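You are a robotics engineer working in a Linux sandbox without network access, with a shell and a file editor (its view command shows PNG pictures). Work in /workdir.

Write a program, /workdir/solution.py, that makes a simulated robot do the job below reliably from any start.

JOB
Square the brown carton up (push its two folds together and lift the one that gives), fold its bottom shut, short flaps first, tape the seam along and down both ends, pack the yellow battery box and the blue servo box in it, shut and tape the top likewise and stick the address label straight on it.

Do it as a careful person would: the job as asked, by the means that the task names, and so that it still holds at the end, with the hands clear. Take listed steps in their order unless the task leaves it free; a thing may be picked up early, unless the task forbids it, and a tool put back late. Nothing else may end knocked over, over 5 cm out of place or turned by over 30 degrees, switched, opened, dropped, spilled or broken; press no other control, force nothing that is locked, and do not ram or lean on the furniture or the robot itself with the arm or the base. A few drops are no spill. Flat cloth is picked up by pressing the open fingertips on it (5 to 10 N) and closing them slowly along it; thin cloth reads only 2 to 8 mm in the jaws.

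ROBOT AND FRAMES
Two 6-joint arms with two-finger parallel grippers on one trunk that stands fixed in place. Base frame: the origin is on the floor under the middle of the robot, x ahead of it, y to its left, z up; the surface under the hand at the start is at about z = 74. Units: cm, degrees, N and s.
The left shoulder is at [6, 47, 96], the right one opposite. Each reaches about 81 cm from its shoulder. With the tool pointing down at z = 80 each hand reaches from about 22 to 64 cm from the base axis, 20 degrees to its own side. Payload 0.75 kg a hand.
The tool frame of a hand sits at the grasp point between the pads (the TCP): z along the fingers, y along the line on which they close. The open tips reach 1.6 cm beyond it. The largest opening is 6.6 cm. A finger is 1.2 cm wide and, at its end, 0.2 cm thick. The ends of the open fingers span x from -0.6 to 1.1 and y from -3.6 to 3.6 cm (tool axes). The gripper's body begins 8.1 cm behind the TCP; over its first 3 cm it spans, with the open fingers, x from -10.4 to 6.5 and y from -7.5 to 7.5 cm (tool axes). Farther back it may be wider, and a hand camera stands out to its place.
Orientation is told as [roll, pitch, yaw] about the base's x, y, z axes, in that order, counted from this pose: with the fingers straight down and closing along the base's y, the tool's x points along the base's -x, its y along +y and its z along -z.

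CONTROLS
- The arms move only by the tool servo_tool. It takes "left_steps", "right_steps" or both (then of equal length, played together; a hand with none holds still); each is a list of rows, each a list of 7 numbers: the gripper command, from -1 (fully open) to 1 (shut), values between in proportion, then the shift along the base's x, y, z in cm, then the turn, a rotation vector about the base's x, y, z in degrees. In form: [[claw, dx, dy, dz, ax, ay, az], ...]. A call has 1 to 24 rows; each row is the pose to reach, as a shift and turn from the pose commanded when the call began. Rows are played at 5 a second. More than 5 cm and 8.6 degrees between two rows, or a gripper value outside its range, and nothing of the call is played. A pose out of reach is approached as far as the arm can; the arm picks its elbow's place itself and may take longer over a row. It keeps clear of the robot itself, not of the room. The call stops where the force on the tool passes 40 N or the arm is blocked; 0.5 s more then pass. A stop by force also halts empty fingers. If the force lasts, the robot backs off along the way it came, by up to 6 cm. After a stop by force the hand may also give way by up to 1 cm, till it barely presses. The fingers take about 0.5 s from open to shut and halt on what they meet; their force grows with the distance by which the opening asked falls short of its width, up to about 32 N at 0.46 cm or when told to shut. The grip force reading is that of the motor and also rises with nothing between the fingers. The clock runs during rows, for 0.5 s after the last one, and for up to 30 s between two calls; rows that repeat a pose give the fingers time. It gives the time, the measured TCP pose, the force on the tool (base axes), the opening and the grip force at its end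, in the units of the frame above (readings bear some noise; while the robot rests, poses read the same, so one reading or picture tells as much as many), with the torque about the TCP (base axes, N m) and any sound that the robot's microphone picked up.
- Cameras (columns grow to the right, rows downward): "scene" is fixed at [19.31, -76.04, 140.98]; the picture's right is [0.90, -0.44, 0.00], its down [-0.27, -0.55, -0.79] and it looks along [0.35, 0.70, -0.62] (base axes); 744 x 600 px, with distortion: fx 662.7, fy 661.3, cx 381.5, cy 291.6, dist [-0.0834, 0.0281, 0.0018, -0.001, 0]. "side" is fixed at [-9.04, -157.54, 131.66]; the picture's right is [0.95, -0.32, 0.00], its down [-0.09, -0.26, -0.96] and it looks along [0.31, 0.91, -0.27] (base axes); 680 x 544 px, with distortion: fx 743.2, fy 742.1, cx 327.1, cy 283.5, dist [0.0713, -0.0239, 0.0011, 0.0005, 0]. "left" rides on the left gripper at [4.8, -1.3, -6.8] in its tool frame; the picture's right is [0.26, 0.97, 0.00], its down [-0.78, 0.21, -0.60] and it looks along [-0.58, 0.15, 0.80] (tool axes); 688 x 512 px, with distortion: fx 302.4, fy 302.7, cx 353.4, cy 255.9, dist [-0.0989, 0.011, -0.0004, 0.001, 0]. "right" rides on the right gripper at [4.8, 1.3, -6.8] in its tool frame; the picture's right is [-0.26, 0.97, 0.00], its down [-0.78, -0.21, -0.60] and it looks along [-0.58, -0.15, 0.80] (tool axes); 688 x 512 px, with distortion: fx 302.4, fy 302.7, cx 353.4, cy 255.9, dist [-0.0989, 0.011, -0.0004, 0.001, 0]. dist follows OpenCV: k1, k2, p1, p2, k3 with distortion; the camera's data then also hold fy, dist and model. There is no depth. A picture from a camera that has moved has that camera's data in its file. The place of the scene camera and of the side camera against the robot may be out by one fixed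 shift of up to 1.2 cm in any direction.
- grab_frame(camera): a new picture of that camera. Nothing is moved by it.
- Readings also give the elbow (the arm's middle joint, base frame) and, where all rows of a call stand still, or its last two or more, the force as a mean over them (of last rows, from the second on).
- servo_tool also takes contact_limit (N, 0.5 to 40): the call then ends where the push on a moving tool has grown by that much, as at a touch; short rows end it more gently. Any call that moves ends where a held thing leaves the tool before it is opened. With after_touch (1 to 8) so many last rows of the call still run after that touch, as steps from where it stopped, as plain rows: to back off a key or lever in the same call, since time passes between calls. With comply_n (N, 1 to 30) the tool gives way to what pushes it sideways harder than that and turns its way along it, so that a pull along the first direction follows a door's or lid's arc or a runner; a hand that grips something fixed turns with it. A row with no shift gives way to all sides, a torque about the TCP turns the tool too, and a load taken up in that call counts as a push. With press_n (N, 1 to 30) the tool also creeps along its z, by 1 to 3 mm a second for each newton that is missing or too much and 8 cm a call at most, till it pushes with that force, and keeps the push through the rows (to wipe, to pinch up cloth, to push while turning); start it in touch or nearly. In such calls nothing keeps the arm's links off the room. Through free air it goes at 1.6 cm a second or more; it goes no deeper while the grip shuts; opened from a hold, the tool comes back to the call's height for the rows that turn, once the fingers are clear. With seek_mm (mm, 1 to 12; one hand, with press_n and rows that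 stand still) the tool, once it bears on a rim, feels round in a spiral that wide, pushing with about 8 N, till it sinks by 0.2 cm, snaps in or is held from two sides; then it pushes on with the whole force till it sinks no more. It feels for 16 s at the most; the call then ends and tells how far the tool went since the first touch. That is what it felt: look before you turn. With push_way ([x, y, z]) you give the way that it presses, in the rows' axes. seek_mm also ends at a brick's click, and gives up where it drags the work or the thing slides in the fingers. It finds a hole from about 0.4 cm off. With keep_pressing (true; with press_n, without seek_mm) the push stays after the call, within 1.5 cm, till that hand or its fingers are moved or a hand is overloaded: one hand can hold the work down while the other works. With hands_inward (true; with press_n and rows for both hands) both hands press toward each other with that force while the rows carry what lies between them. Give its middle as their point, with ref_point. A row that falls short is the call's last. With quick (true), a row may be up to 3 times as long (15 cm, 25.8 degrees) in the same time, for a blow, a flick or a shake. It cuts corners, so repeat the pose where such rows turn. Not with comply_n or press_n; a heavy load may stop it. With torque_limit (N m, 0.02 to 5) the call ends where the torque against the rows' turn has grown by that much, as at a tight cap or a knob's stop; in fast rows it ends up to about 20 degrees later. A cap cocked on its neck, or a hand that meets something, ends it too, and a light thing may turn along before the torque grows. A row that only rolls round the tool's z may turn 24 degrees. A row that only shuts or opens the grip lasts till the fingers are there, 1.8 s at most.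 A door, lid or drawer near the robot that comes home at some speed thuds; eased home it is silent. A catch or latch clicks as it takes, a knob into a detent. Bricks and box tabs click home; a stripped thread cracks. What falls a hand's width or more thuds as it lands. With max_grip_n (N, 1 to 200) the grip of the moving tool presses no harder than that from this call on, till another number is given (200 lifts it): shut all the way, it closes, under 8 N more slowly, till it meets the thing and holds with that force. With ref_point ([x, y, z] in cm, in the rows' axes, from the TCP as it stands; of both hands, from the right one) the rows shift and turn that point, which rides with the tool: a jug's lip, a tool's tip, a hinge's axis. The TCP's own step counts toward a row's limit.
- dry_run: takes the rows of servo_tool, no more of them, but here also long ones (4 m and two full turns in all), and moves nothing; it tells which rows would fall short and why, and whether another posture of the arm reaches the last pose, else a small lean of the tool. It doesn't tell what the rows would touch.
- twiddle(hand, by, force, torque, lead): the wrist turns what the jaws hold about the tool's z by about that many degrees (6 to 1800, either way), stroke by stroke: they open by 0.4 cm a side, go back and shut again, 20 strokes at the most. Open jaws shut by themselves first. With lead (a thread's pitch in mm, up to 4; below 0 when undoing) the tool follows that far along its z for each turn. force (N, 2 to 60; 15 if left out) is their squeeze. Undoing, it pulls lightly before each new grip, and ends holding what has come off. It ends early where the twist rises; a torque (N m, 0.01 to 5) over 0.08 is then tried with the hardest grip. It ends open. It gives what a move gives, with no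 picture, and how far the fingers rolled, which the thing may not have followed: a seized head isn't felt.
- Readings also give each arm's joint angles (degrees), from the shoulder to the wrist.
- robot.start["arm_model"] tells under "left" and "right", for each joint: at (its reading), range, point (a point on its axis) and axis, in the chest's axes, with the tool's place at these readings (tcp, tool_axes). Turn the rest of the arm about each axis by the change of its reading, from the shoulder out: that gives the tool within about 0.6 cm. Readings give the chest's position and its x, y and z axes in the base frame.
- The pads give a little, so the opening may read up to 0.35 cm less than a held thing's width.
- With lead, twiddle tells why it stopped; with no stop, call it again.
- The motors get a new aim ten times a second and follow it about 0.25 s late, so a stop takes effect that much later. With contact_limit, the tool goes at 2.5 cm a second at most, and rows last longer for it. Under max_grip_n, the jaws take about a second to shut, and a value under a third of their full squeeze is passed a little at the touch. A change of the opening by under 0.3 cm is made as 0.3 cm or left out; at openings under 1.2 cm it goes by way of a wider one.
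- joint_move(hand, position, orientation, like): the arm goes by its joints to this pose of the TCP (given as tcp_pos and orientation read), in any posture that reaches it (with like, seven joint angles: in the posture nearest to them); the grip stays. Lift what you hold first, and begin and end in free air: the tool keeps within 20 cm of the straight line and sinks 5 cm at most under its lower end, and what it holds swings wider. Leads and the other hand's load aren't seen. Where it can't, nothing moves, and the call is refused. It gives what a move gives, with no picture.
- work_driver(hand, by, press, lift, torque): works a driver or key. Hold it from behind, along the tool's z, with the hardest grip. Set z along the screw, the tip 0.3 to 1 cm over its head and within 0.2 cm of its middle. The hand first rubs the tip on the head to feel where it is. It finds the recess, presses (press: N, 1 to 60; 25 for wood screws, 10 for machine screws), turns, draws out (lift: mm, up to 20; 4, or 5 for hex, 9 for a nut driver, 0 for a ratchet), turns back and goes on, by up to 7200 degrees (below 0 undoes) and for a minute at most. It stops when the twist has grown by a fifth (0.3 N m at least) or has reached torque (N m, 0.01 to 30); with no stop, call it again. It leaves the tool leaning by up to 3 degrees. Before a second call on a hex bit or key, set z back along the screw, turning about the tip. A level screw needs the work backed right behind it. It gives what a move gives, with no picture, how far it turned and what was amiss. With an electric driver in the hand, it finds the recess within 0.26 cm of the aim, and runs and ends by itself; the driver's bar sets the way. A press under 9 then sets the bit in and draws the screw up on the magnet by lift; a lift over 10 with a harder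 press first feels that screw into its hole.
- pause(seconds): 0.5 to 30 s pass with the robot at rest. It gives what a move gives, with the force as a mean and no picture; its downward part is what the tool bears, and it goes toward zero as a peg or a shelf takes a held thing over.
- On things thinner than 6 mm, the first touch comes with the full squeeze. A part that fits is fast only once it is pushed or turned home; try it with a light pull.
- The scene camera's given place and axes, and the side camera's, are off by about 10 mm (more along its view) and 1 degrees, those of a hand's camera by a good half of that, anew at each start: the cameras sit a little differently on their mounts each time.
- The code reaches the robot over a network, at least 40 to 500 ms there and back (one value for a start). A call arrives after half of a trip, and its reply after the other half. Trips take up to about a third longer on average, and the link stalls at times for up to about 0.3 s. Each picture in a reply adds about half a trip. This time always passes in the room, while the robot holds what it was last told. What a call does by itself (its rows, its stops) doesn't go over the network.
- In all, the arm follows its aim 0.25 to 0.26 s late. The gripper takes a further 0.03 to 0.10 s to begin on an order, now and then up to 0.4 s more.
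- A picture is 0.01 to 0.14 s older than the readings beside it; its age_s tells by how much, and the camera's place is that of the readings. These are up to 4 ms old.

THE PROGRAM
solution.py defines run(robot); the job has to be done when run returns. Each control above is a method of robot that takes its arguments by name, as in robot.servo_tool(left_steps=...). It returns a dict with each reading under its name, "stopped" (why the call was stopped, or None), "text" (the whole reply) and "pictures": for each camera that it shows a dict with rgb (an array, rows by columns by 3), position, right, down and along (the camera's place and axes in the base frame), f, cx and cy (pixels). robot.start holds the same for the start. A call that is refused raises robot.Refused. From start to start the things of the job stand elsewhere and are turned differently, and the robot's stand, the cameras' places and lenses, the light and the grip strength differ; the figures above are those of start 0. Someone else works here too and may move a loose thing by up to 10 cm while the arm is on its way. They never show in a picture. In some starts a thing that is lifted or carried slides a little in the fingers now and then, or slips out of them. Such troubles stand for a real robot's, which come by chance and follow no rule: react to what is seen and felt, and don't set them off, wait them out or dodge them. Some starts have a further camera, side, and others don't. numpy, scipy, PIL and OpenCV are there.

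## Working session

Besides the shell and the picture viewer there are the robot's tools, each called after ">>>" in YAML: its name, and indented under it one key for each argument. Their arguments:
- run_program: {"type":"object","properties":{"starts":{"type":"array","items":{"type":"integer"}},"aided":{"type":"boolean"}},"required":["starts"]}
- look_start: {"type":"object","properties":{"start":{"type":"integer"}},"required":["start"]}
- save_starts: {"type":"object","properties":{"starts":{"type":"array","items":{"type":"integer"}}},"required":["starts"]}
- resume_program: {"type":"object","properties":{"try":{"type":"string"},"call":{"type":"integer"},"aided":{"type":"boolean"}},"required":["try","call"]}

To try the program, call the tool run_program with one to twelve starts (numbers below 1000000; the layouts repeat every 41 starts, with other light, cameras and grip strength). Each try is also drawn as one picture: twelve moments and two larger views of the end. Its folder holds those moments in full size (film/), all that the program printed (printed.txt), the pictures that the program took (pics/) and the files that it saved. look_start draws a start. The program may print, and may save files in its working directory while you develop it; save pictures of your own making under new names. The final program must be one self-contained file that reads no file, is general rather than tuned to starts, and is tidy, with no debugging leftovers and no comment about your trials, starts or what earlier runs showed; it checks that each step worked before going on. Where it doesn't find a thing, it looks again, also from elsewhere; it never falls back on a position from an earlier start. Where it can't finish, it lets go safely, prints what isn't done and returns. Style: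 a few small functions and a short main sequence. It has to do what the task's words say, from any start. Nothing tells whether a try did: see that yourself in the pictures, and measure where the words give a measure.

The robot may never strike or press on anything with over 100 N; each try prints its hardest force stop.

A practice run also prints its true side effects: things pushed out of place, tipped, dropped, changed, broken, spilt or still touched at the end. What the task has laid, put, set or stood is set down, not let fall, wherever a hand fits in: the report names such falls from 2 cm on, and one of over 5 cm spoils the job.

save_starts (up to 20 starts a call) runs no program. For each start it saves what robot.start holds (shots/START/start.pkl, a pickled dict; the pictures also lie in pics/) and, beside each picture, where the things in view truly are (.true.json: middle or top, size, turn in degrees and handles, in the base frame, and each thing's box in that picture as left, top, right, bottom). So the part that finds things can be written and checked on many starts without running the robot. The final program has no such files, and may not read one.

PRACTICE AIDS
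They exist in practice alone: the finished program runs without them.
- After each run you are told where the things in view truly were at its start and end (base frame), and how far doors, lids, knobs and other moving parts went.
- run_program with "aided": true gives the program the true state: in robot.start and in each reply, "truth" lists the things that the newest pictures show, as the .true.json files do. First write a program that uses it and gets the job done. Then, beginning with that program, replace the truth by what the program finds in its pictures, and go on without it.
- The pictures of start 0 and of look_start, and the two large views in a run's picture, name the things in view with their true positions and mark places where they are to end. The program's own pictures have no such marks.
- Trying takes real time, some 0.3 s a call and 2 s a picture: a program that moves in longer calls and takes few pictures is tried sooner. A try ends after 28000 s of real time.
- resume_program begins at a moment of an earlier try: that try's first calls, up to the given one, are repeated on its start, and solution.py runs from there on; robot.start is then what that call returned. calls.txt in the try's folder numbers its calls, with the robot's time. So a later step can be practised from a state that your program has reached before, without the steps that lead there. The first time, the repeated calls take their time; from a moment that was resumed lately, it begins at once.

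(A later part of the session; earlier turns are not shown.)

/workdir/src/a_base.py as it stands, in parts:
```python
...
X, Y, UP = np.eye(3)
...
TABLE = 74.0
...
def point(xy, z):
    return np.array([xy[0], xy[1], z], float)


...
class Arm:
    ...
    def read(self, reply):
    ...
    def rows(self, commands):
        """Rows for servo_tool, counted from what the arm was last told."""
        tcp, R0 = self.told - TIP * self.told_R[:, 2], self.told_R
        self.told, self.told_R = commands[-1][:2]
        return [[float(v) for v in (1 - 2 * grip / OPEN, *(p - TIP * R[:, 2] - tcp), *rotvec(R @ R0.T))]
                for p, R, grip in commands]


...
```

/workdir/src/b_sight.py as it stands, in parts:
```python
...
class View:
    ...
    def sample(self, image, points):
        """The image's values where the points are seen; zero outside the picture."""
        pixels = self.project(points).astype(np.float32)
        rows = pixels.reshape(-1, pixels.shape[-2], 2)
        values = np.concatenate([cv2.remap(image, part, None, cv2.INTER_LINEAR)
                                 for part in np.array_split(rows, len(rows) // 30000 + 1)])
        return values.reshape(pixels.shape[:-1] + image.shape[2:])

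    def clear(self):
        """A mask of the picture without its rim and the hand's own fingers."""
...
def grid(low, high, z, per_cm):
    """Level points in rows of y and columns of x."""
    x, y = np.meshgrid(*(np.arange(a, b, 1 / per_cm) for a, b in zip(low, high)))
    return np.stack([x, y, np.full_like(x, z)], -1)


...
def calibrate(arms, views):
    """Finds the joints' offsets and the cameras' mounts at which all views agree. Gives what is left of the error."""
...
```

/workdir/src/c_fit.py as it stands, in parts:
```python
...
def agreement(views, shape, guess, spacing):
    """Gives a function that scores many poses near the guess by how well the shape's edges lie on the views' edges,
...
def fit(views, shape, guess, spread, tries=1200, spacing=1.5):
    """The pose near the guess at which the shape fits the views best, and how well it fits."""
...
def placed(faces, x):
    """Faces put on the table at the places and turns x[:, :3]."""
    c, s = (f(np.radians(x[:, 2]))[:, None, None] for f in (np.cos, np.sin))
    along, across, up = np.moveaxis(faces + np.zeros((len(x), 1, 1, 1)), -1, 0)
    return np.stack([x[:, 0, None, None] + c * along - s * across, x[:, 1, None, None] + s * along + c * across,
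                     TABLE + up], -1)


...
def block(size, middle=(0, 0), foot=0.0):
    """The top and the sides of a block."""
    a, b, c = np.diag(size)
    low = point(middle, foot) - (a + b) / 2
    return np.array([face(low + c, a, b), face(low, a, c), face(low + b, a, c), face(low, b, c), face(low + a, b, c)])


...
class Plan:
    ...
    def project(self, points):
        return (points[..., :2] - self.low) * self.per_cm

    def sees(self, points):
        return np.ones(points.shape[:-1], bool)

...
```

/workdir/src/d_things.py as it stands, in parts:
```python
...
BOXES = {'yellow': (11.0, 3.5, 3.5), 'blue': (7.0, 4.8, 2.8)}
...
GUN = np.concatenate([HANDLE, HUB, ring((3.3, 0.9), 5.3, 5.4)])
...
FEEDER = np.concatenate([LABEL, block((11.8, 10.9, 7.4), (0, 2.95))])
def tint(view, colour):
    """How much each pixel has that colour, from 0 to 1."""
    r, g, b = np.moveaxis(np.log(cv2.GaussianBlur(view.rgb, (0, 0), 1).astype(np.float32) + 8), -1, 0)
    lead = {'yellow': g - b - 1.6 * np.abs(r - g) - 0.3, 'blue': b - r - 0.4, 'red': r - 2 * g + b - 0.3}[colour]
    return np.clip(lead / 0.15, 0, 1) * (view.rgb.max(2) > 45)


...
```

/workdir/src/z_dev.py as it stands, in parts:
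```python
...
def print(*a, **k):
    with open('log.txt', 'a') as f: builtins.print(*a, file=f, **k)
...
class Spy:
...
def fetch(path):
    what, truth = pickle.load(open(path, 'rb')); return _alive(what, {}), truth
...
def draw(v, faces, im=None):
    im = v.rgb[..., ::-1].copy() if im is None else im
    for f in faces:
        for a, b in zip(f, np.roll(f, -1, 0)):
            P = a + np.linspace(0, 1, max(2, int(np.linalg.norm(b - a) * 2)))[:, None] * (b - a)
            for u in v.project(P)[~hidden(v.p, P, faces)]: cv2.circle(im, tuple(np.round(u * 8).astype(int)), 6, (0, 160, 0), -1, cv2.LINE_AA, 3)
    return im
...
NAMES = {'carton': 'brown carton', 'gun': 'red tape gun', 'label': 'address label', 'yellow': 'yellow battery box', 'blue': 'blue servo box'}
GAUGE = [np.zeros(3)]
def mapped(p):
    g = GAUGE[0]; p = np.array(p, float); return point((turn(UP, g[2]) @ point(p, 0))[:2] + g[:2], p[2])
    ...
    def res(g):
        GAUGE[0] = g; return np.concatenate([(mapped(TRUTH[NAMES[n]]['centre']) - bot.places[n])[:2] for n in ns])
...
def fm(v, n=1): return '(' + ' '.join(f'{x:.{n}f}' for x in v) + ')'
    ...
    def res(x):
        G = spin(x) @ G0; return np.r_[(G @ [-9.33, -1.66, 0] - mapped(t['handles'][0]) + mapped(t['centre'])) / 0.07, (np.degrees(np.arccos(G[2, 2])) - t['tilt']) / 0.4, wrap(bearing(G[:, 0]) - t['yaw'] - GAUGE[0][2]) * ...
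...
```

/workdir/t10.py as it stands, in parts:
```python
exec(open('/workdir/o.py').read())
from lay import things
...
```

```bash
cd /workdir && for s in 38 13 24; do echo "### $s"; grep -E "^   tape" runs/113_start$s/log.txt | cut -c1-170; done; echo; sed -n '/== 11/,/END/p' runs/113_start38/log.txt | grep -v " dab " | cut -c1-175 | awk '/aim\(/{n++} (n<12 || n>17 || !/aim\(|heard/)'
```

```text
### 38
   tape 1 [ 0.66  0.65  0.64  0.62  0.61  0.59  0.57  0.55  0.52  0.49  0.46  0.41  0.66  0.67  0.67  0.69  0.7   0.73  0.72  0.09 -0.    0.  ]
   tape -1 [0.77 0.77 0.78 0.78 0.77 0.77 0.76 0.76 0.75 0.74 0.73 0.73 0.8  0.81 0.8  0.78 0.77 0.77 0.75 0.1  0.01 0.01]
   tape 1 [0.71 0.71 0.71 0.69 0.67 0.65 0.63 0.62 0.59 0.56 0.54 0.5  0.75 0.73 0.71 0.7  0.7  0.7  0.7  0.69 0.67 0.66]
   tape -1 [0.8  0.8  0.79 0.79 0.79 0.79 0.78 0.78 0.78 0.77 0.76 0.75 0.87 0.87 0.88 0.89 0.9  0.88 0.86 0.86 0.86 0.88]
### 13
   tape 1 [ 0.46  0.46  0.45  0.45  0.43  0.42  0.4   0.37  0.36  0.32  0.28  0.25  0.66  0.65  0.65  0.65  0.66  0.66  0.66  0.17  0.01 -0.01]
   tape -1 [0.61 0.6  0.6  0.6  0.6  0.59 0.57 0.56 0.53 0.52 0.53 0.56 0.71 0.69 0.67 0.66 0.65 0.66 0.63 0.1  0.02 0.02]
   tape 1 [0.53 0.51 0.5  0.47 0.46 0.44 0.42 0.41 0.38 0.35 0.31 0.27 0.69 0.67 0.65 0.64 0.63 0.66 0.66 0.65 0.61 0.61]
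   tape -1 [0.65 0.66 0.66 0.66 0.66 0.66 0.64 0.63 0.61 0.58 0.59 0.6  0.74 0.74 0.69 0.7  0.7  0.7  0.7  0.69 0.69 0.74]
### 24
   tape 1 [ 0.61  0.6   0.6   0.59  0.57  0.56  0.53  0.51  0.49  0.44  0.4   0.36  0.71  0.7   0.7   0.71  0.52  0.   -0.   -0.    0.01  0.01]
   tape -1 [0.77 0.77 0.76 0.76 0.75 0.75 0.74 0.73 0.73 0.71 0.69 0.68 0.78 0.78 0.76 0.76 0.75 0.74 0.7  0.14 0.   0.01]
   tape 1 [0.71 0.7  0.68 0.67 0.65 0.63 0.61 0.59 0.56 0.53 0.49 0.45 0.74 0.72 0.7  0.69 0.68 0.69 0.68 0.65 0.63 0.62]
   tape -1 [0.78 0.78 0.78 0.77 0.76 0.76 0.75 0.75 0.74 0.73 0.72 0.7  0.84 0.84 0.82 0.82 0.84 0.84 0.85 0.83 0.82 0.83]

== 11 shutting and taping the top (t=1670)
   standing [ 37.41 -12.71 -57.38  92.64   0.24  96.17  -0.55  94.75] 1.06
[780] seen ftf=-1 ltf=94 rtf=92 C(31.8 -16.9 78.7) 122 t90
[785] turned R(4.0 -5.7 13.2) lag(-0.1 0.1 0.2) F(-0 -1 4) ftf=-2 ltf=94 rtf=92 C(35.0 -18.9 78.8) 159 t90
   standing [ 37.05 -12.2  -20.57  92.44  -0.08  96.63   0.33  95.14] 1.02
[795] seen ftf=-1 ltf=94 rtf=92 C(35.0 -18.9 78.7) 159 t90
[804] L folded L(-4.1 4.9 7.0) lag(-0.7 0.2 -1.3) F(2 1 8) R(0.4 -7.3 13.2) lag(-0.1 0.1 0.2) F(-1 -2 4) btf=90 ltf=94 rtf=92 C(35.0 -19.1 78.7) 159 t90
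[814] R folds L(-4.1 5.0 6.9) lag(-0.7 0.2 -1.2) F(0 2 10) R(-4.1 -2.3 10.1) lag(-0.1 -0.5 -1.0) F(-1 -4 14) btf=90 ftf=90 ltf=94 rtf=92 C(35.0 -19.1 78.7) 159 t90
[820] L across L(-3.7 -2.0 9.5) lag(-0.8 0.7 -3.1) F(-7 4 17) R(-4.1 -2.3 10.1) lag(-0.1 -0.5 -1.0) F(-0 -2 13) btf=88 ftf=90 ltf=94 rtf=92 C(35.0 -19.1 78.7) 159 t90
   standing [ 36.95 -12.35 -20.35  92.68  92.76  96.63  89.79  95.14] 1.07
[829] seen L(-3.6 -2.1 9.5) lag(-0.9 0.8 -3.1) F(-2 1 17) btf=89 ftf=90 ltf=94 rtf=92 C(35.0 -19.1 78.7) 159 t90
CKPT s10 call 830 time 1810.3
   fits [ 45.33 -58.37  -0.21] 1.04 [ 36.69 -62.18 -95.33] 0.36
   seen gun [ 45.33 -58.37  -0.21] err [-0.08 -0.02] 0.3 z 76.9
   fits [ 45.31 -58.53  -0.26] 0.98
   seat [47.1  -2.88  0.12  0.15  0.15] 1.03
    ![849]  heard: rip
[850]  aim(8.6 0.0 -4.2) hand(10.5 -0.5 -4.2) true(11.9 -0.3 -4.0) rot(0 -0 4) F(12 8 -5) w 2.23 q(28 28 -57) C(0.2 0.2) -0 90 89 90 90
[852]  aim(8.3 0.0 -3.5) hand(10.2 -0.6 -3.6) true(11.7 -0.4 -3.3) rot(0 -0 5) F(6 2 -10) w 2.23 q(26 29 -55) C(0.2 0.2) -0 90 89 90 90
    ![853]  heard: rip
[854]  aim(8.3 0.0 -1.5) hand(10.1 -0.5 -1.6) true(11.8 -0.3 -1.3) rot(-0 -0 5) F(6 2 -10) w 2.23 q(24 32 -52) C(0.2 0.2) -0 90 89 90 90
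[856]  aim(8.6 0.0 0.3) hand(9.4 -0.2 0.2) true(11.2 -0.1 0.4) rot(-2 -0 5) F(2 2 -8) w 2.23 q(23 36 -48) C(0.2 0.2) -0 90 89 90 90
[858]  aim(9.4 0.0 1.6) hand(9.4 -0.1 1.6) true(9.7 0.1 1.6) rot(1 -0 1) F(-5 -5 -7) w 2.15 q(23 39 -47) C(0.2 0.2) -0 90 89 90 90
[860]  aim(8.4 -0.0 1.2) hand(8.6 -0.1 1.1) true(8.8 0.2 1.0) rot(2 -0 1) F(7 9 -1) w 2.15 q(22 38 -46) C(0.2 0.2) -0 90 89 90 90
    ![861]  heard: rip
[862]  aim(8.4 -0.0 -1.0) hand(9.1 1.3 0.8) true(9.0 0.3 0.9) rot(0 -4 -0) F(3 4 16) w 2.15 q(25 33 -49) C(0.2 0.2) -0 90 90 90 90
    ![863]  heard: rip, rip, rip
[864]  aim(0.5 0.0 -1.0) hand(1.6 0.7 0.9) true(1.6 0.2 0.8) rot(2 -3 0) F(3 7 7) w 2.15 q(2 26 -23) C(0.2 0.2) -0 90 90 90 90
[867] L aside aim(0.5 0.0 -1.0) hand(1.6 0.7 0.9) true(1.5 0.2 0.8) rot(2 -3 -0) F(3 5 5) w 2.15 q(2 26 -23) C(0.2 0.2) -0 90 90 90 90
    ![868]  heard: rip
[869]  aim(-5.0 0.0 -0.8) hand(-3.9 0.6 0.8) true(-3.9 0.1 0.9) rot(2 -2 0) F(2 7 4) w 2.15 q(-22 28 6) C(0.2 0.2) -0 90 90 90 90
    ![870]  heard: rip
[871]  aim(-11.0 0.0 -0.8) hand(-9.9 0.5 0.9) true(-9.6 -0.0 0.9) rot(1 -2 1) F(2 -4 2) w 2.15 q(-36 32 25) C(0.2 0.2) -0 90 90 90 90
[885]  aim(-9.6 0.8 -1.5) hand(-10.2 1.0 -1.9) true(-11.4 -0.5 -3.4) rot(4 -6 -5) F(-10 6 -7) w 2.26 q(-84 69 66) C(0.2 0.2) -0 90 90 90 90
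[887]  aim(-9.6 0.8 -2.0) hand(-10.0 1.1 -2.2) true(-11.5 -0.7 -3.9) rot(6 -7 -6) F(-5 1 -1) w 2.26 q(-84 69 67) C(0.2 0.2) -0 90 90 90 90
    ![888]  heard: snap, rip
[889]  aim(-9.6 0.8 -4.4) hand(-9.8 1.0 -4.4) true(-11.6 -1.1 -6.3) rot(7 -9 -6) F(-4 -1 0) w 2.26 q(-86 69 71) C(0.2 0.2) -0 90 90 90 90
[891]  aim(-14.0 -0.0 -4.4) hand(-13.5 0.2 -4.1) true(-15.1 -2.0 -5.9) rot(6 -8 -6) F(6 -5 -1) w 2.26 q(-81 73 68) C(0.2 0.2) -0 90 90 90 90
[893]  aim(-17.5 -0.0 -1.0) hand(-17.1 0.3 -0.9) true(-18.4 -0.4 -2.1) rot(4 -3 -5) F(-1 1 -9) w 2.23 q(-72 68 60) C(0.2 0.2) -0 90 90 90 90
    ![894]  heard: snap
[895]  aim(-17.5 -0.0 5.0) hand(-17.2 0.0 5.1) true(-18.9 -0.5 4.5) rot(3 -3 -5) F(-2 2 -8) w 2.23 q(-51 57 41) C(0.2 0.2) -0 90 90 90 90
[897]  aim(-5.0 -20.0 8.0) hand(-4.8 -19.9 8.4) true(-6.0 -19.9 8.4) rot(2 -1 -4) F(1 3 -7) w 2.2 q(16 57 -37) C(0.2 0.2) -0 90 90 90 90
   standing [ 36.93 -12.38 -20.3   92.74  90.    96.63  90.    95.14] 0.93
[920] seen btf=90 ftf=90 ltf=94 rtf=92 C(35.0 -19.1 78.7) 159 t90
   tape 1 [0.71 0.71 0.71 0.69 0.67 0.65 0.63 0.62 0.59 0.56 0.54 0.5  0.75 0.73 0.71 0.7  0.7  0.7  0.7  0.69 0.67 0.66]
   tape -1 [0.8  0.8  0.79 0.79 0.79 0.79 0.78 0.78 0.78 0.77 0.76 0.75 0.87 0.87 0.88 0.89 0.9  0.88 0.86 0.86 0.86 0.88]
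CKPT s11 call 930 time 2002.7
== 12 sticking the label on (t=2003)
   standing [ 36.92 -12.37 -20.32  92.48  90.    96.63  90.    95.14] 0.88
[938] seen btf=90 ftf=90 ltf=94 rtf=92 C(35.0 -19.1 78.7) 159 t90
   stuck [ 4.74 -3.45] -0.2 0.71
   fits [ 57.8   18.21 -89.72] 1.26
   seen label [ 57.8   18.21 -89.72] err [-0.01 -0.13] -0.2 z 81.5
   confirm [0.42 0.29 0.41] 0.88
[958] shut L(54.4 18.3 82.1) lag(-0.1 0.1 -0.3) F(-7 4 5) w 0.0 q(47 42 107 -122 52 59) label(57.9 18.3 82.1) -89.6 t0 age 0 {'size': [7.6, 11.4, 0.0], 'foot_top_z': [81.5, 82
CKPT s11 call 961 time 2084.0
   standing [ 36.91 -12.36 -20.33  92.93  90.    96.63  90.    95.14] 0.95
[969] seen L(-5.8 30.7 20.0) lag(0.2 -0.1 -0.0) F(2 -2 -3) btf=90 ftf=90 ltf=94 rtf=92 C(35.0 -19.1 78.7) 159 t90
   hang [-0.03  0.03  0.04 19.2 ] 0.87
[991] laid L(33.6 -11.1 84.9) lag(-0.1 0.0 -0.1) F(0 -2 2) w 0.0 q(78 49 69 -67 48 5) label(36.9 -12.3 84.9) -109.6 t8 age 0 {'size': [7.6, 11.4, 0.0], 'foot_top_z': [83.4, 86
[996] held L(33.5 -10.9 84.3) lag(-0.0 -0.1 0.5) F(2 -1 -1) w 0.0 q(78 49 69 -67 48 5) label(36.8 -12.2 84.6) -110.6 t0 age 0 {'size': [7.6, 11.4, 0.0], 'foot_top_z': [83.4, 8
[998] out L(30.7 -9.9 87.2) lag(-0.2 -0.1 -0.1) F(2 -11 -4) w 0.99 q(81 44 74 -66 50 6) label(36.5 -12.1 83.5) -110.6 t0 age 0 {'size': [7.6, 11.4, 0.0], 'foot_top_z': [83.4, 
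   stuck [-0.57  0.02] -0.1 1.49
CKPT s12 call 1022 time 2226.2
== 13 putting the tape gun back (t=2226)
   fits [ 45.8  -58.47   0.95] 1.02
   seen gun [ 45.8  -58.47   0.95] err [-0.01 -0.12] -0.5 z 76.9
   fits [ 45.8  -58.48   0.94] 1.06
   fits [ 43.77 -38.14   5.18] 1.05 [ 35.14 -41.03 -54.97] 0.23
   seen gun [ 43.77 -38.14   5.18] err [-0.08  0.02] -0.3 z 76.9
CKPT s13 call 1041 time 2264.8
== 14 taking the hands away (t=2265)
CKPT s14 call 1045 time 2275.3
END
```

```bash
cd /workdir && cat o.py && ls runs/113_start13/*.pk | head -24 && cat > /tmp/y.py <<'EOF'
exec(open('/workdir/o.py').read())
import glob
fs = sorted(glob.glob('/workdir/runs/113_start13/*_look.pk'))
ims = []
for f in fs[5:13]:
    vs, T = fetch(f); v = vs[0]
    ims.append(np.hstack([v.rgb[..., ::-1], np.repeat((tint(v, 'yellow') * 255).astype(np.uint8)[..., None], 3, 2)])[::2, ::2])
cv2.imwrite('/workdir/v/a.png', np.vstack([np.hstack(ims[i:i + 2]) for i in range(0, 8, 2)]))
EOF
python3 /tmp/y.py
```

```text
import glob,sys,json
exec(''.join(open(f).read() for f in sorted(glob.glob('/workdir/src/?_*.py')))); print=builtins.print
runs/113_start13/00_survey.pk
runs/113_start13/01_ck_s0_T209.4.pk
runs/113_start13/02_look.pk
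runs/113_start13/03_look.pk
runs/113_start13/04_ck_s1_T256.6.pk
runs/113_start13/05_look.pk
runs/113_start13/06_look.pk
runs/113_start13/07_look.pk
runs/113_start13/08_look.pk
runs/113_start13/09_look.pk
runs/113_start13/10_look.pk
runs/113_start13/11_look.pk
runs/113_start13/12_look.pk
runs/113_start13/13_look.pk
runs/113_start13/14_look.pk
runs/113_start13/15_ck_s2_T604.5.pk
runs/113_start13/16_look.pk
runs/113_start13/17_ck_s2_T637.7.pk
runs/113_start13/18_look.pk
runs/113_start13/19_look.pk
runs/113_start13/20_ck_s2_T820.5.pk
runs/113_start13/21_look.pk
runs/113_start13/22_ck_s2_T907.5.pk
runs/113_start13/23_look.pk
```

View /workdir/v/a.png

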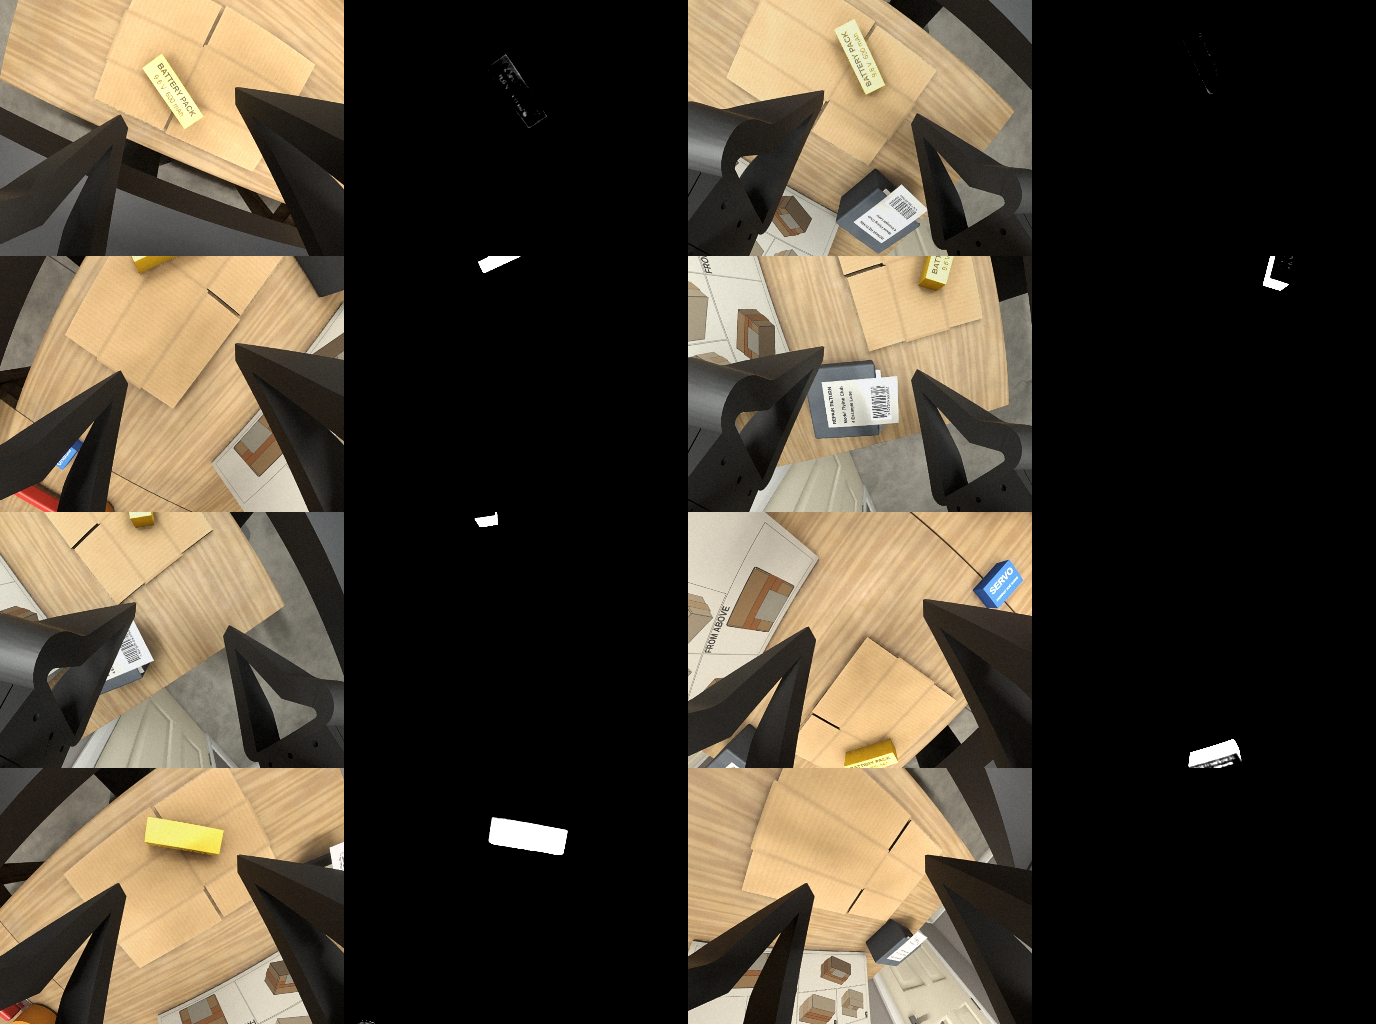

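```bash
cd /workdir && cat > /tmp/y.py <<'EOF'
exec(open('/workdir/o.py').read())
import glob
vs, T = fetch('/workdir/runs/113_start13/15_ck_s2_T604.5.pk')
vs, T = fetch('/workdir/runs/113_start13/14_look.pk'); v = vs[0]
print(T['yellow battery box'])
ims=[]
for foot in (1.1,):
    f = block(BOXES['yellow'], foot=foot)
    for g in ([32.5, 0.63, 46.68], [32.5,0.2,47], [33,0.7,47]):
        x, s = fit([v], lambda x: placed(f, x), g, (0.6, 0.6, 6), 600, 0.8); print(foot, x, s)
    x, s = fit([v], lambda x: placed(f, x) + x[:, 3, None, None, None] * UP, [*g, 0], (0.6, 0.6, 6, 0.7), 2000, 0.8); print(x, s)
    im = draw(v, placed(f, x[None])[0] + x[3] * UP)
    cv2.imwrite('/workdir/v/a.png', cv2.resize(im[50:250, 250:500], None, fx=3, fy=3))
# colour statistics
for run in sorted(glob.glob('/workdir/runs/*/00_survey.pk')):
    vs, T = fetch(run); t = T.get('yellow battery box')
    if not t or not vs: continue
    try: calibrate(sorted({id(v.arm): v.arm for v in vs}.values(), key=lambda a: a.side), vs) if False else None
    except Exception: pass
    out = []
    for v in vs:
        P = placed(block((7, 1, 3.5))[:1], np.array([[*t['centre'][:2], t['yaw']]]))[0]
        c = np.log(cv2.GaussianBlur(v.rgb, (0, 0), 1).astype(np.float32) + 8)
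        a, b = c[..., 0] - c[..., 1], c[..., 1] - c[..., 2]
        G = grid((28, -35), (56, 15), TABLE, 2); m = v.sees(G)
        if m.sum() < 500: continue
        out.append((v.arm.side[0], np.median(v.sample(a, G)[m]), np.median(v.sample(b, G)[m])))
    print(run[14:27], [fm(np.median([o[1:] for o in out if o[0] == s], 0), 2) for s in 'lr'])
EOF
python3 /tmp/y.py
```

```text
{'name': 'yellow battery box', 'centre': [33.1, 0.1, 76.9], 'size': [11.0, 3.5, 3.5], 'yaw': -133.0, 'tilt': 88, 'foot_top_z': [75.0, 78.8], 'call': 201}
1.1 [32.45  0.27 46.92] 1.4287329396947643
1.1 [32.45  0.27 46.92] 1.4288829198723534
1.1 [32.45  0.27 46.92] 1.4292356856545654
[32.45  0.29 46.97 -0.1 ] 1.4457587007670616Traceback (most recent call last):
  File "/tmp/y.py", line 25, in <module>
    G = grid((28, -35), (56, 15), TABLE, 2); m = v.sees(G)
                                                 ~~~~~~^^^
  File "<string>", line 414, in sees
  File "<string>", line 406, in clear
AttributeError: 'View' object has no attribute 'width'
```

View /workdir/v/a.png

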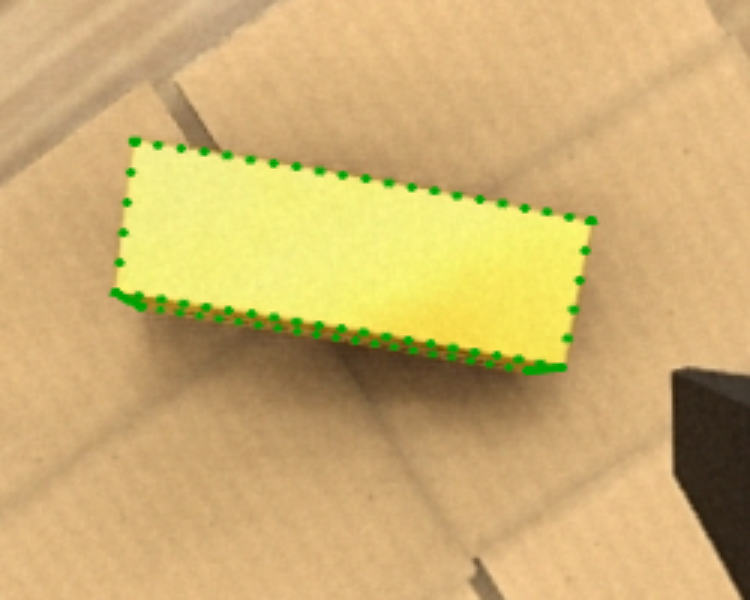

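```bash
cd /workdir && cat > /tmp/bench.py <<'EOF'
exec(open('/workdir/o.py').read())
import glob, time
cases = []
for d in sorted(glob.glob('/workdir/runs/113_start*')):
    g = fetch(sorted(glob.glob(d + '/*ck_s0*'))[0])[0].gauge
    for f in sorted(glob.glob(d + '/*_look.pk')):
        vs, T = fetch(f); GAUGE[0] = g
        if len(vs) != 1: continue
        last = max(t['call'] for t in T.values())
        for c in ('yellow', 'blue', 'gun', 'label'):
            t = T.get(NAMES[c])
            if not t or t['call'] < last or t.get('tilt', 0) not in (0, 1, 2, 88, 89, 90): continue
            P = mapped(t['centre']); px = vs[0].project(P)
            if np.linalg.norm(px - (344, 190)) > 150 or not vs[0].sees(P[None, None])[0, 0]: continue
            if c == 'label' and P[2] > 82: continue
            faces = GUN if c == 'gun' else FEEDER if c == 'label' else block(BOXES[c], foot=max(0, P[2] - TABLE - BOXES[c][2] / 2))
            pose = np.array([*P[:2], t['yaw'] + g[2]])
            cases.append((f[14:], c, vs, faces, pose))
print(len(cases))
def make(stages):
    def fit2(views, shape, guess, spread, tries=1200, spacing=1.5):
        random, guess, spread = np.random.default_rng(0), np.array(guess, float), np.array(spread, float)
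        crowd, found = guess[None], []
        for blur, rounds, scatter in stages:
            score = agreement(views, shape, crowd[:20].mean(0), spacing)[0]
            if scatter:
                found.append(crowd[:10])
                crowd = crowd[0] + scatter * spread * random.normal(size=(int(tries * scatter), len(guess)))
            for _ in range(rounds):
                crowd = crowd[np.argsort(-score(crowd, blur))[:40]]
                a, b, c = crowd[random.integers(0, 40, (3, 200))]
                steps = spread * random.normal(size=a.shape) * (random.random(a.shape) < 0.4) * 0.1 * blur
                crowd = np.concatenate([crowd, a + 0.6 * (b - c) + steps * random.random((200, 1))])
        crowd = np.concatenate([crowd, *found])
        scores = score(crowd, 0.6)
        return crowd[scores.argmax()], scores.max()
    return fit2
V = {'old': fit, 'A': make([(5, 5, 1), (2, 6, 0), (0.6, 6, 0), (1, 5, 0.6), (0.6, 4, 0)]),
     'B': make([(5, 5, 1), (2, 6, 0), (0.6, 6, 0), (2, 4, 0.8), (0.6, 6, 0)]),
     'C': make([(5, 4, 1), (2, 5, 0), (0.6, 5, 0), (0.6, 8, 0.6)])}
rng = np.random.default_rng(1); res = {k: [] for k in V}; tt = dict.fromkeys(V, 0)
for f, c, vs, faces, pose in cases[::2]:
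    G = pose + rng.normal(size=(3, 3)) * (0.7, 0.7, 5); r = {}
    for k, fn in V.items():
        t0 = time.time(); r[k] = [fn(vs, lambda x: placed(faces, x), g, (0.6, 0.6, 6), 600, 0.8)[1] for g in G]; tt[k] += time.time() - t0
    top = max(map(max, r.values()))
    for k in V: res[k] += [top - s for s in r[k]]
    if top - min(map(min, r.values())) > 0.15 or top < 1: print(f, c, round(top, 2), {k: np.round(s, 2) for k, s in r.items()})
for k in V: print(k, np.mean(np.array(res[k]) > 0.15), tt[k])
EOF
timeout 560 python3 /tmp/bench.py
```

```text
78
113_start13/51_look.pk yellow 0.93 {'old': array([0.93, 0.93, 0.93]), 'A': array([0.93, 0.93, 0.93]), 'B': array([0.93, 0.93, 0.93]), 'C': array([0.93, 0.93, 0.93])}
113_start13/61_look.pk gun 0.97 {'old': array([0.97, 0.97, 0.97]), 'A': array([0.97, 0.97, 0.97]), 'B': array([0.97, 0.97, 0.97]), 'C': array([0.97, 0.97, 0.97])}
113_start13/64_look.pk blue 0.25 {'old': array([0.23, 0.23, 0.23]), 'A': array([0.25, 0.23, 0.25]), 'B': array([0.23, 0.23, 0.23]), 'C': array([0.23, 0.24, 0.25])}
113_start13/65_look.pk blue 0.32 {'old': array([0.3, 0.3, 0.3]), 'A': array([0.32, 0.32, 0.32]), 'B': array([0.3, 0.3, 0.3]), 'C': array([0.32, 0.32, 0.32])}
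113_start13/68_look.pk blue 0.34 {'old': array([0.33, 0.33, 0.33]), 'A': array([0.33, 0.33, 0.33]), 'B': array([0.33, 0.33, 0.33]), 'C': array([0.34, 0.34, 0.34])}
113_start13/75_look.pk gun 0.98 {'old': array([0.98, 0.98, 0.98]), 'A': array([0.98, 0.98, 0.97]), 'B': array([0.98, 0.97, 0.98]), 'C': array([0.98, 0.98, 0.98])}
113_start24/54_look.pk yellow 1.13 {'old': array([1.13, 0.72, 1.13]), 'A': array([1.13, 0.72, 1.13]), 'B': array([1.13, 0.72, 1.13]), 'C': array([1.13, 0.72, 1.13])}
113_start24/64_look.pk gun 0.98 {'old': array([0.98, 0.98, 0.98]), 'A': array([0.98, 0.98, 0.98]), 'B': array([0.98, 0.98, 0.98]), 'C': array([0.98, 0.98, 0.98])}
113_start24/67_look.pk blue 0.21 {'old': array([0.21, 0.21, 0.21]), 'A': array([0.21, 0.21, 0.21]), 'B': array([0.21, 0.21, 0.21]), 'C': array([0.21, 0.21, 0.21])}
113_start24/68_look.pk blue 0.31 {'old': array([0.28, 0.28, 0.27]), 'A': array([0.28, 0.28, 0.3 ]), 'B': array([0.28, 0.3 , 0.3 ]), 'C': array([0.31, 0.28, 0.31])}
113_start24/71_look.pk blue 0.61 {'old': array([0.55, 0.18, 0.26]), 'A': array([0.61, 0.18, 0.26]), 'B': array([0.61, 0.18, 0.26]), 'C': array([0.61, 0.26, 0.18])}
113_start24/78_look.pk gun 0.99 {'old': array([0.99, 0.99, 0.98]), 'A': array([0.99, 0.98, 0.99]), 'B': array([0.99, 0.98, 0.98]), 'C': array([0.98, 0.98, 0.98])}
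113_start38/63_look.pk yellow 0.52 {'old': array([0.52, 0.52, 0.52]), 'A': array([0.52, 0.52, 0.52]), 'B': array([0.52, 0.52, 0.52]), 'C': array([0.52, 0.52, 0.52])}
113_start38/67_look.pk yellow 0.4 {'old': array([0.27, 0.18, 0.27]), 'A': array([0.29, 0.23, 0.29]), 'B': array([0.27, 0.23, 0.29]), 'C': array([0.29, 0.22, 0.4 ])}
old 0.03418803418803419 11.470721006393433
A 0.03418803418803419 13.089298725128174
B 0.03418803418803419 12.464810132980347
C 0.03418803418803419 10.218878746032715
```

```bash
cd /workdir && cat > /tmp/y.py <<'EOF'
exec(open('/workdir/o.py').read())
import glob
# colours of box tops / table / card in the saved starts' hand-camera pictures and the runs' looks
for d in sorted(glob.glob('/workdir/runs/113_start*')) + ['/workdir/runs/076_start12']:
    try: g = fetch(sorted(glob.glob(d + '/*ck_*'))[0])[0].gauge
    except Exception as e: continue
    GAUGE[0] = g; rows = {}
    for f in sorted(glob.glob(d + '/*_look.pk'))[:22]:
        vs, T = fetch(f); last = max(t['call'] for t in T.values())
        for v in vs:
            if not hasattr(v, 'width'): continue
            c = np.log(cv2.GaussianBlur(v.rgb, (0, 0), 1).astype(np.float32) + 8); F = np.stack([c[..., 0] - c[..., 1], c[..., 1] - c[..., 2], c[..., 1]], -1)
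            bright = (v.rgb.max(2) > 90) & (v.clear() > 0.5); med = np.median(F[bright], 0)
            rows.setdefault('median' + v.arm.side[0], []).append(med)
            for n in ('yellow', 'blue'):
                t = T.get(NAMES[n])
                if not t or t['call'] < last: continue
                P = point(mapped(t['centre']), t['centre'][2] + BOXES[n][2] / 2) + grid((-1, -1), (1, 1), 0, 4)
                if v.sees(P).all(): rows.setdefault(n + v.arm.side[0], []).append(np.median(v.sample(F, P).reshape(-1, 3), 0))
    print(d[14:])
    for k, r in sorted(rows.items()): r = np.array(r); print('   ', k, len(r), 'r-g', r[:, 0].min().round(2), r[:, 0].max().round(2), 'g-b', r[:, 1].min().round(2), r[:, 1].max().round(2))
EOF
python3 /tmp/y.py
cat > /tmp/z.py <<'EOF'
import glob, cv2, numpy as np
o=[]
for f in sorted(glob.glob('/workdir/shots/*/pics/*_right.png')+glob.glob('/workdir/shots/*/pics/*_left.png')):
    im = cv2.imread(f)[..., ::-1]; c = np.log(cv2.GaussianBlur(im, (0, 0), 1).astype(np.float32) + 8); F = np.stack([c[..., 0] - c[..., 1], c[..., 1] - c[..., 2]], -1)
    m = (im.max(2) > 90) & (F.sum(2) > 0.25)
    if m.mean() > 0.15: o.append(np.r_[np.median(F[m], 0), np.percentile((F[..., 1] - 1.6 * np.abs(F[..., 0]))[m], 90)])
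o=np.array(o); print(len(o), np.percentile(o, [0, 5, 50, 95, 100], axis=0).round(2))
EOF
python3 /tmp/z.py
```

```text
113_start13
    bluel 1 r-g -0.35 -0.35 g-b -0.33 -0.33
    bluer 5 r-g -0.35 -0.29 g-b -0.38 -0.21
    medianl 5 r-g 0.04 0.14 g-b 0.11 0.27
    medianr 27 r-g 0.1 0.18 g-b 0.19 0.31
    yellowl 3 r-g 0.01 0.03 g-b 0.21 0.68
    yellowr 6 r-g 0.01 0.03 g-b 0.26 0.63
113_start16
    bluel 1 r-g -0.31 -0.31 g-b -0.35 -0.35
    medianl 1 r-g 0.1 0.1 g-b 0.21 0.21
    medianr 11 r-g 0.23 0.26 g-b 0.32 0.38
    yellowr 5 r-g 0.1 0.18 g-b 0.76 1.08
113_start24
    bluel 1 r-g -0.3 -0.3 g-b -0.25 -0.25
    bluer 4 r-g -0.36 -0.26 g-b -0.4 -0.16
    medianl 2 r-g 0.05 0.14 g-b 0.07 0.22
    medianr 36 r-g 0.09 0.16 g-b 0.15 0.29
    yellowl 2 r-g 0.02 0.02 g-b 0.5 0.74
    yellowr 12 r-g 0.01 0.07 g-b 0.44 0.91
113_start38
    bluer 6 r-g -0.41 -0.35 g-b -0.42 -0.36
    medianl 4 r-g 0.08 0.12 g-b 0.2 0.27
    medianr 28 r-g 0.05 0.15 g-b 0.14 0.3
    yellowl 4 r-g -0.02 0.09 g-b 0.46 1.18
    yellowr 6 r-g -0.01 0.03 g-b 0.53 0.86
076_start12
    bluel 1 r-g -0.25 -0.25 g-b -0.21 -0.21
    medianl 4 r-g 0.03 0.12 g-b 0.16 0.23
    medianr 2 r-g 0.14 0.14 g-b 0.23 0.25
    yellowl 4 r-g 0.0 0.01 g-b 0.21 0.49
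87 [[ 0.1   0.18 -0.02]
 [ 0.11  0.24 -0.01]
 [ 0.17  0.3   0.05]
 [ 0.22  0.35  0.13]
 [ 0.26  0.38  0.26]]
```

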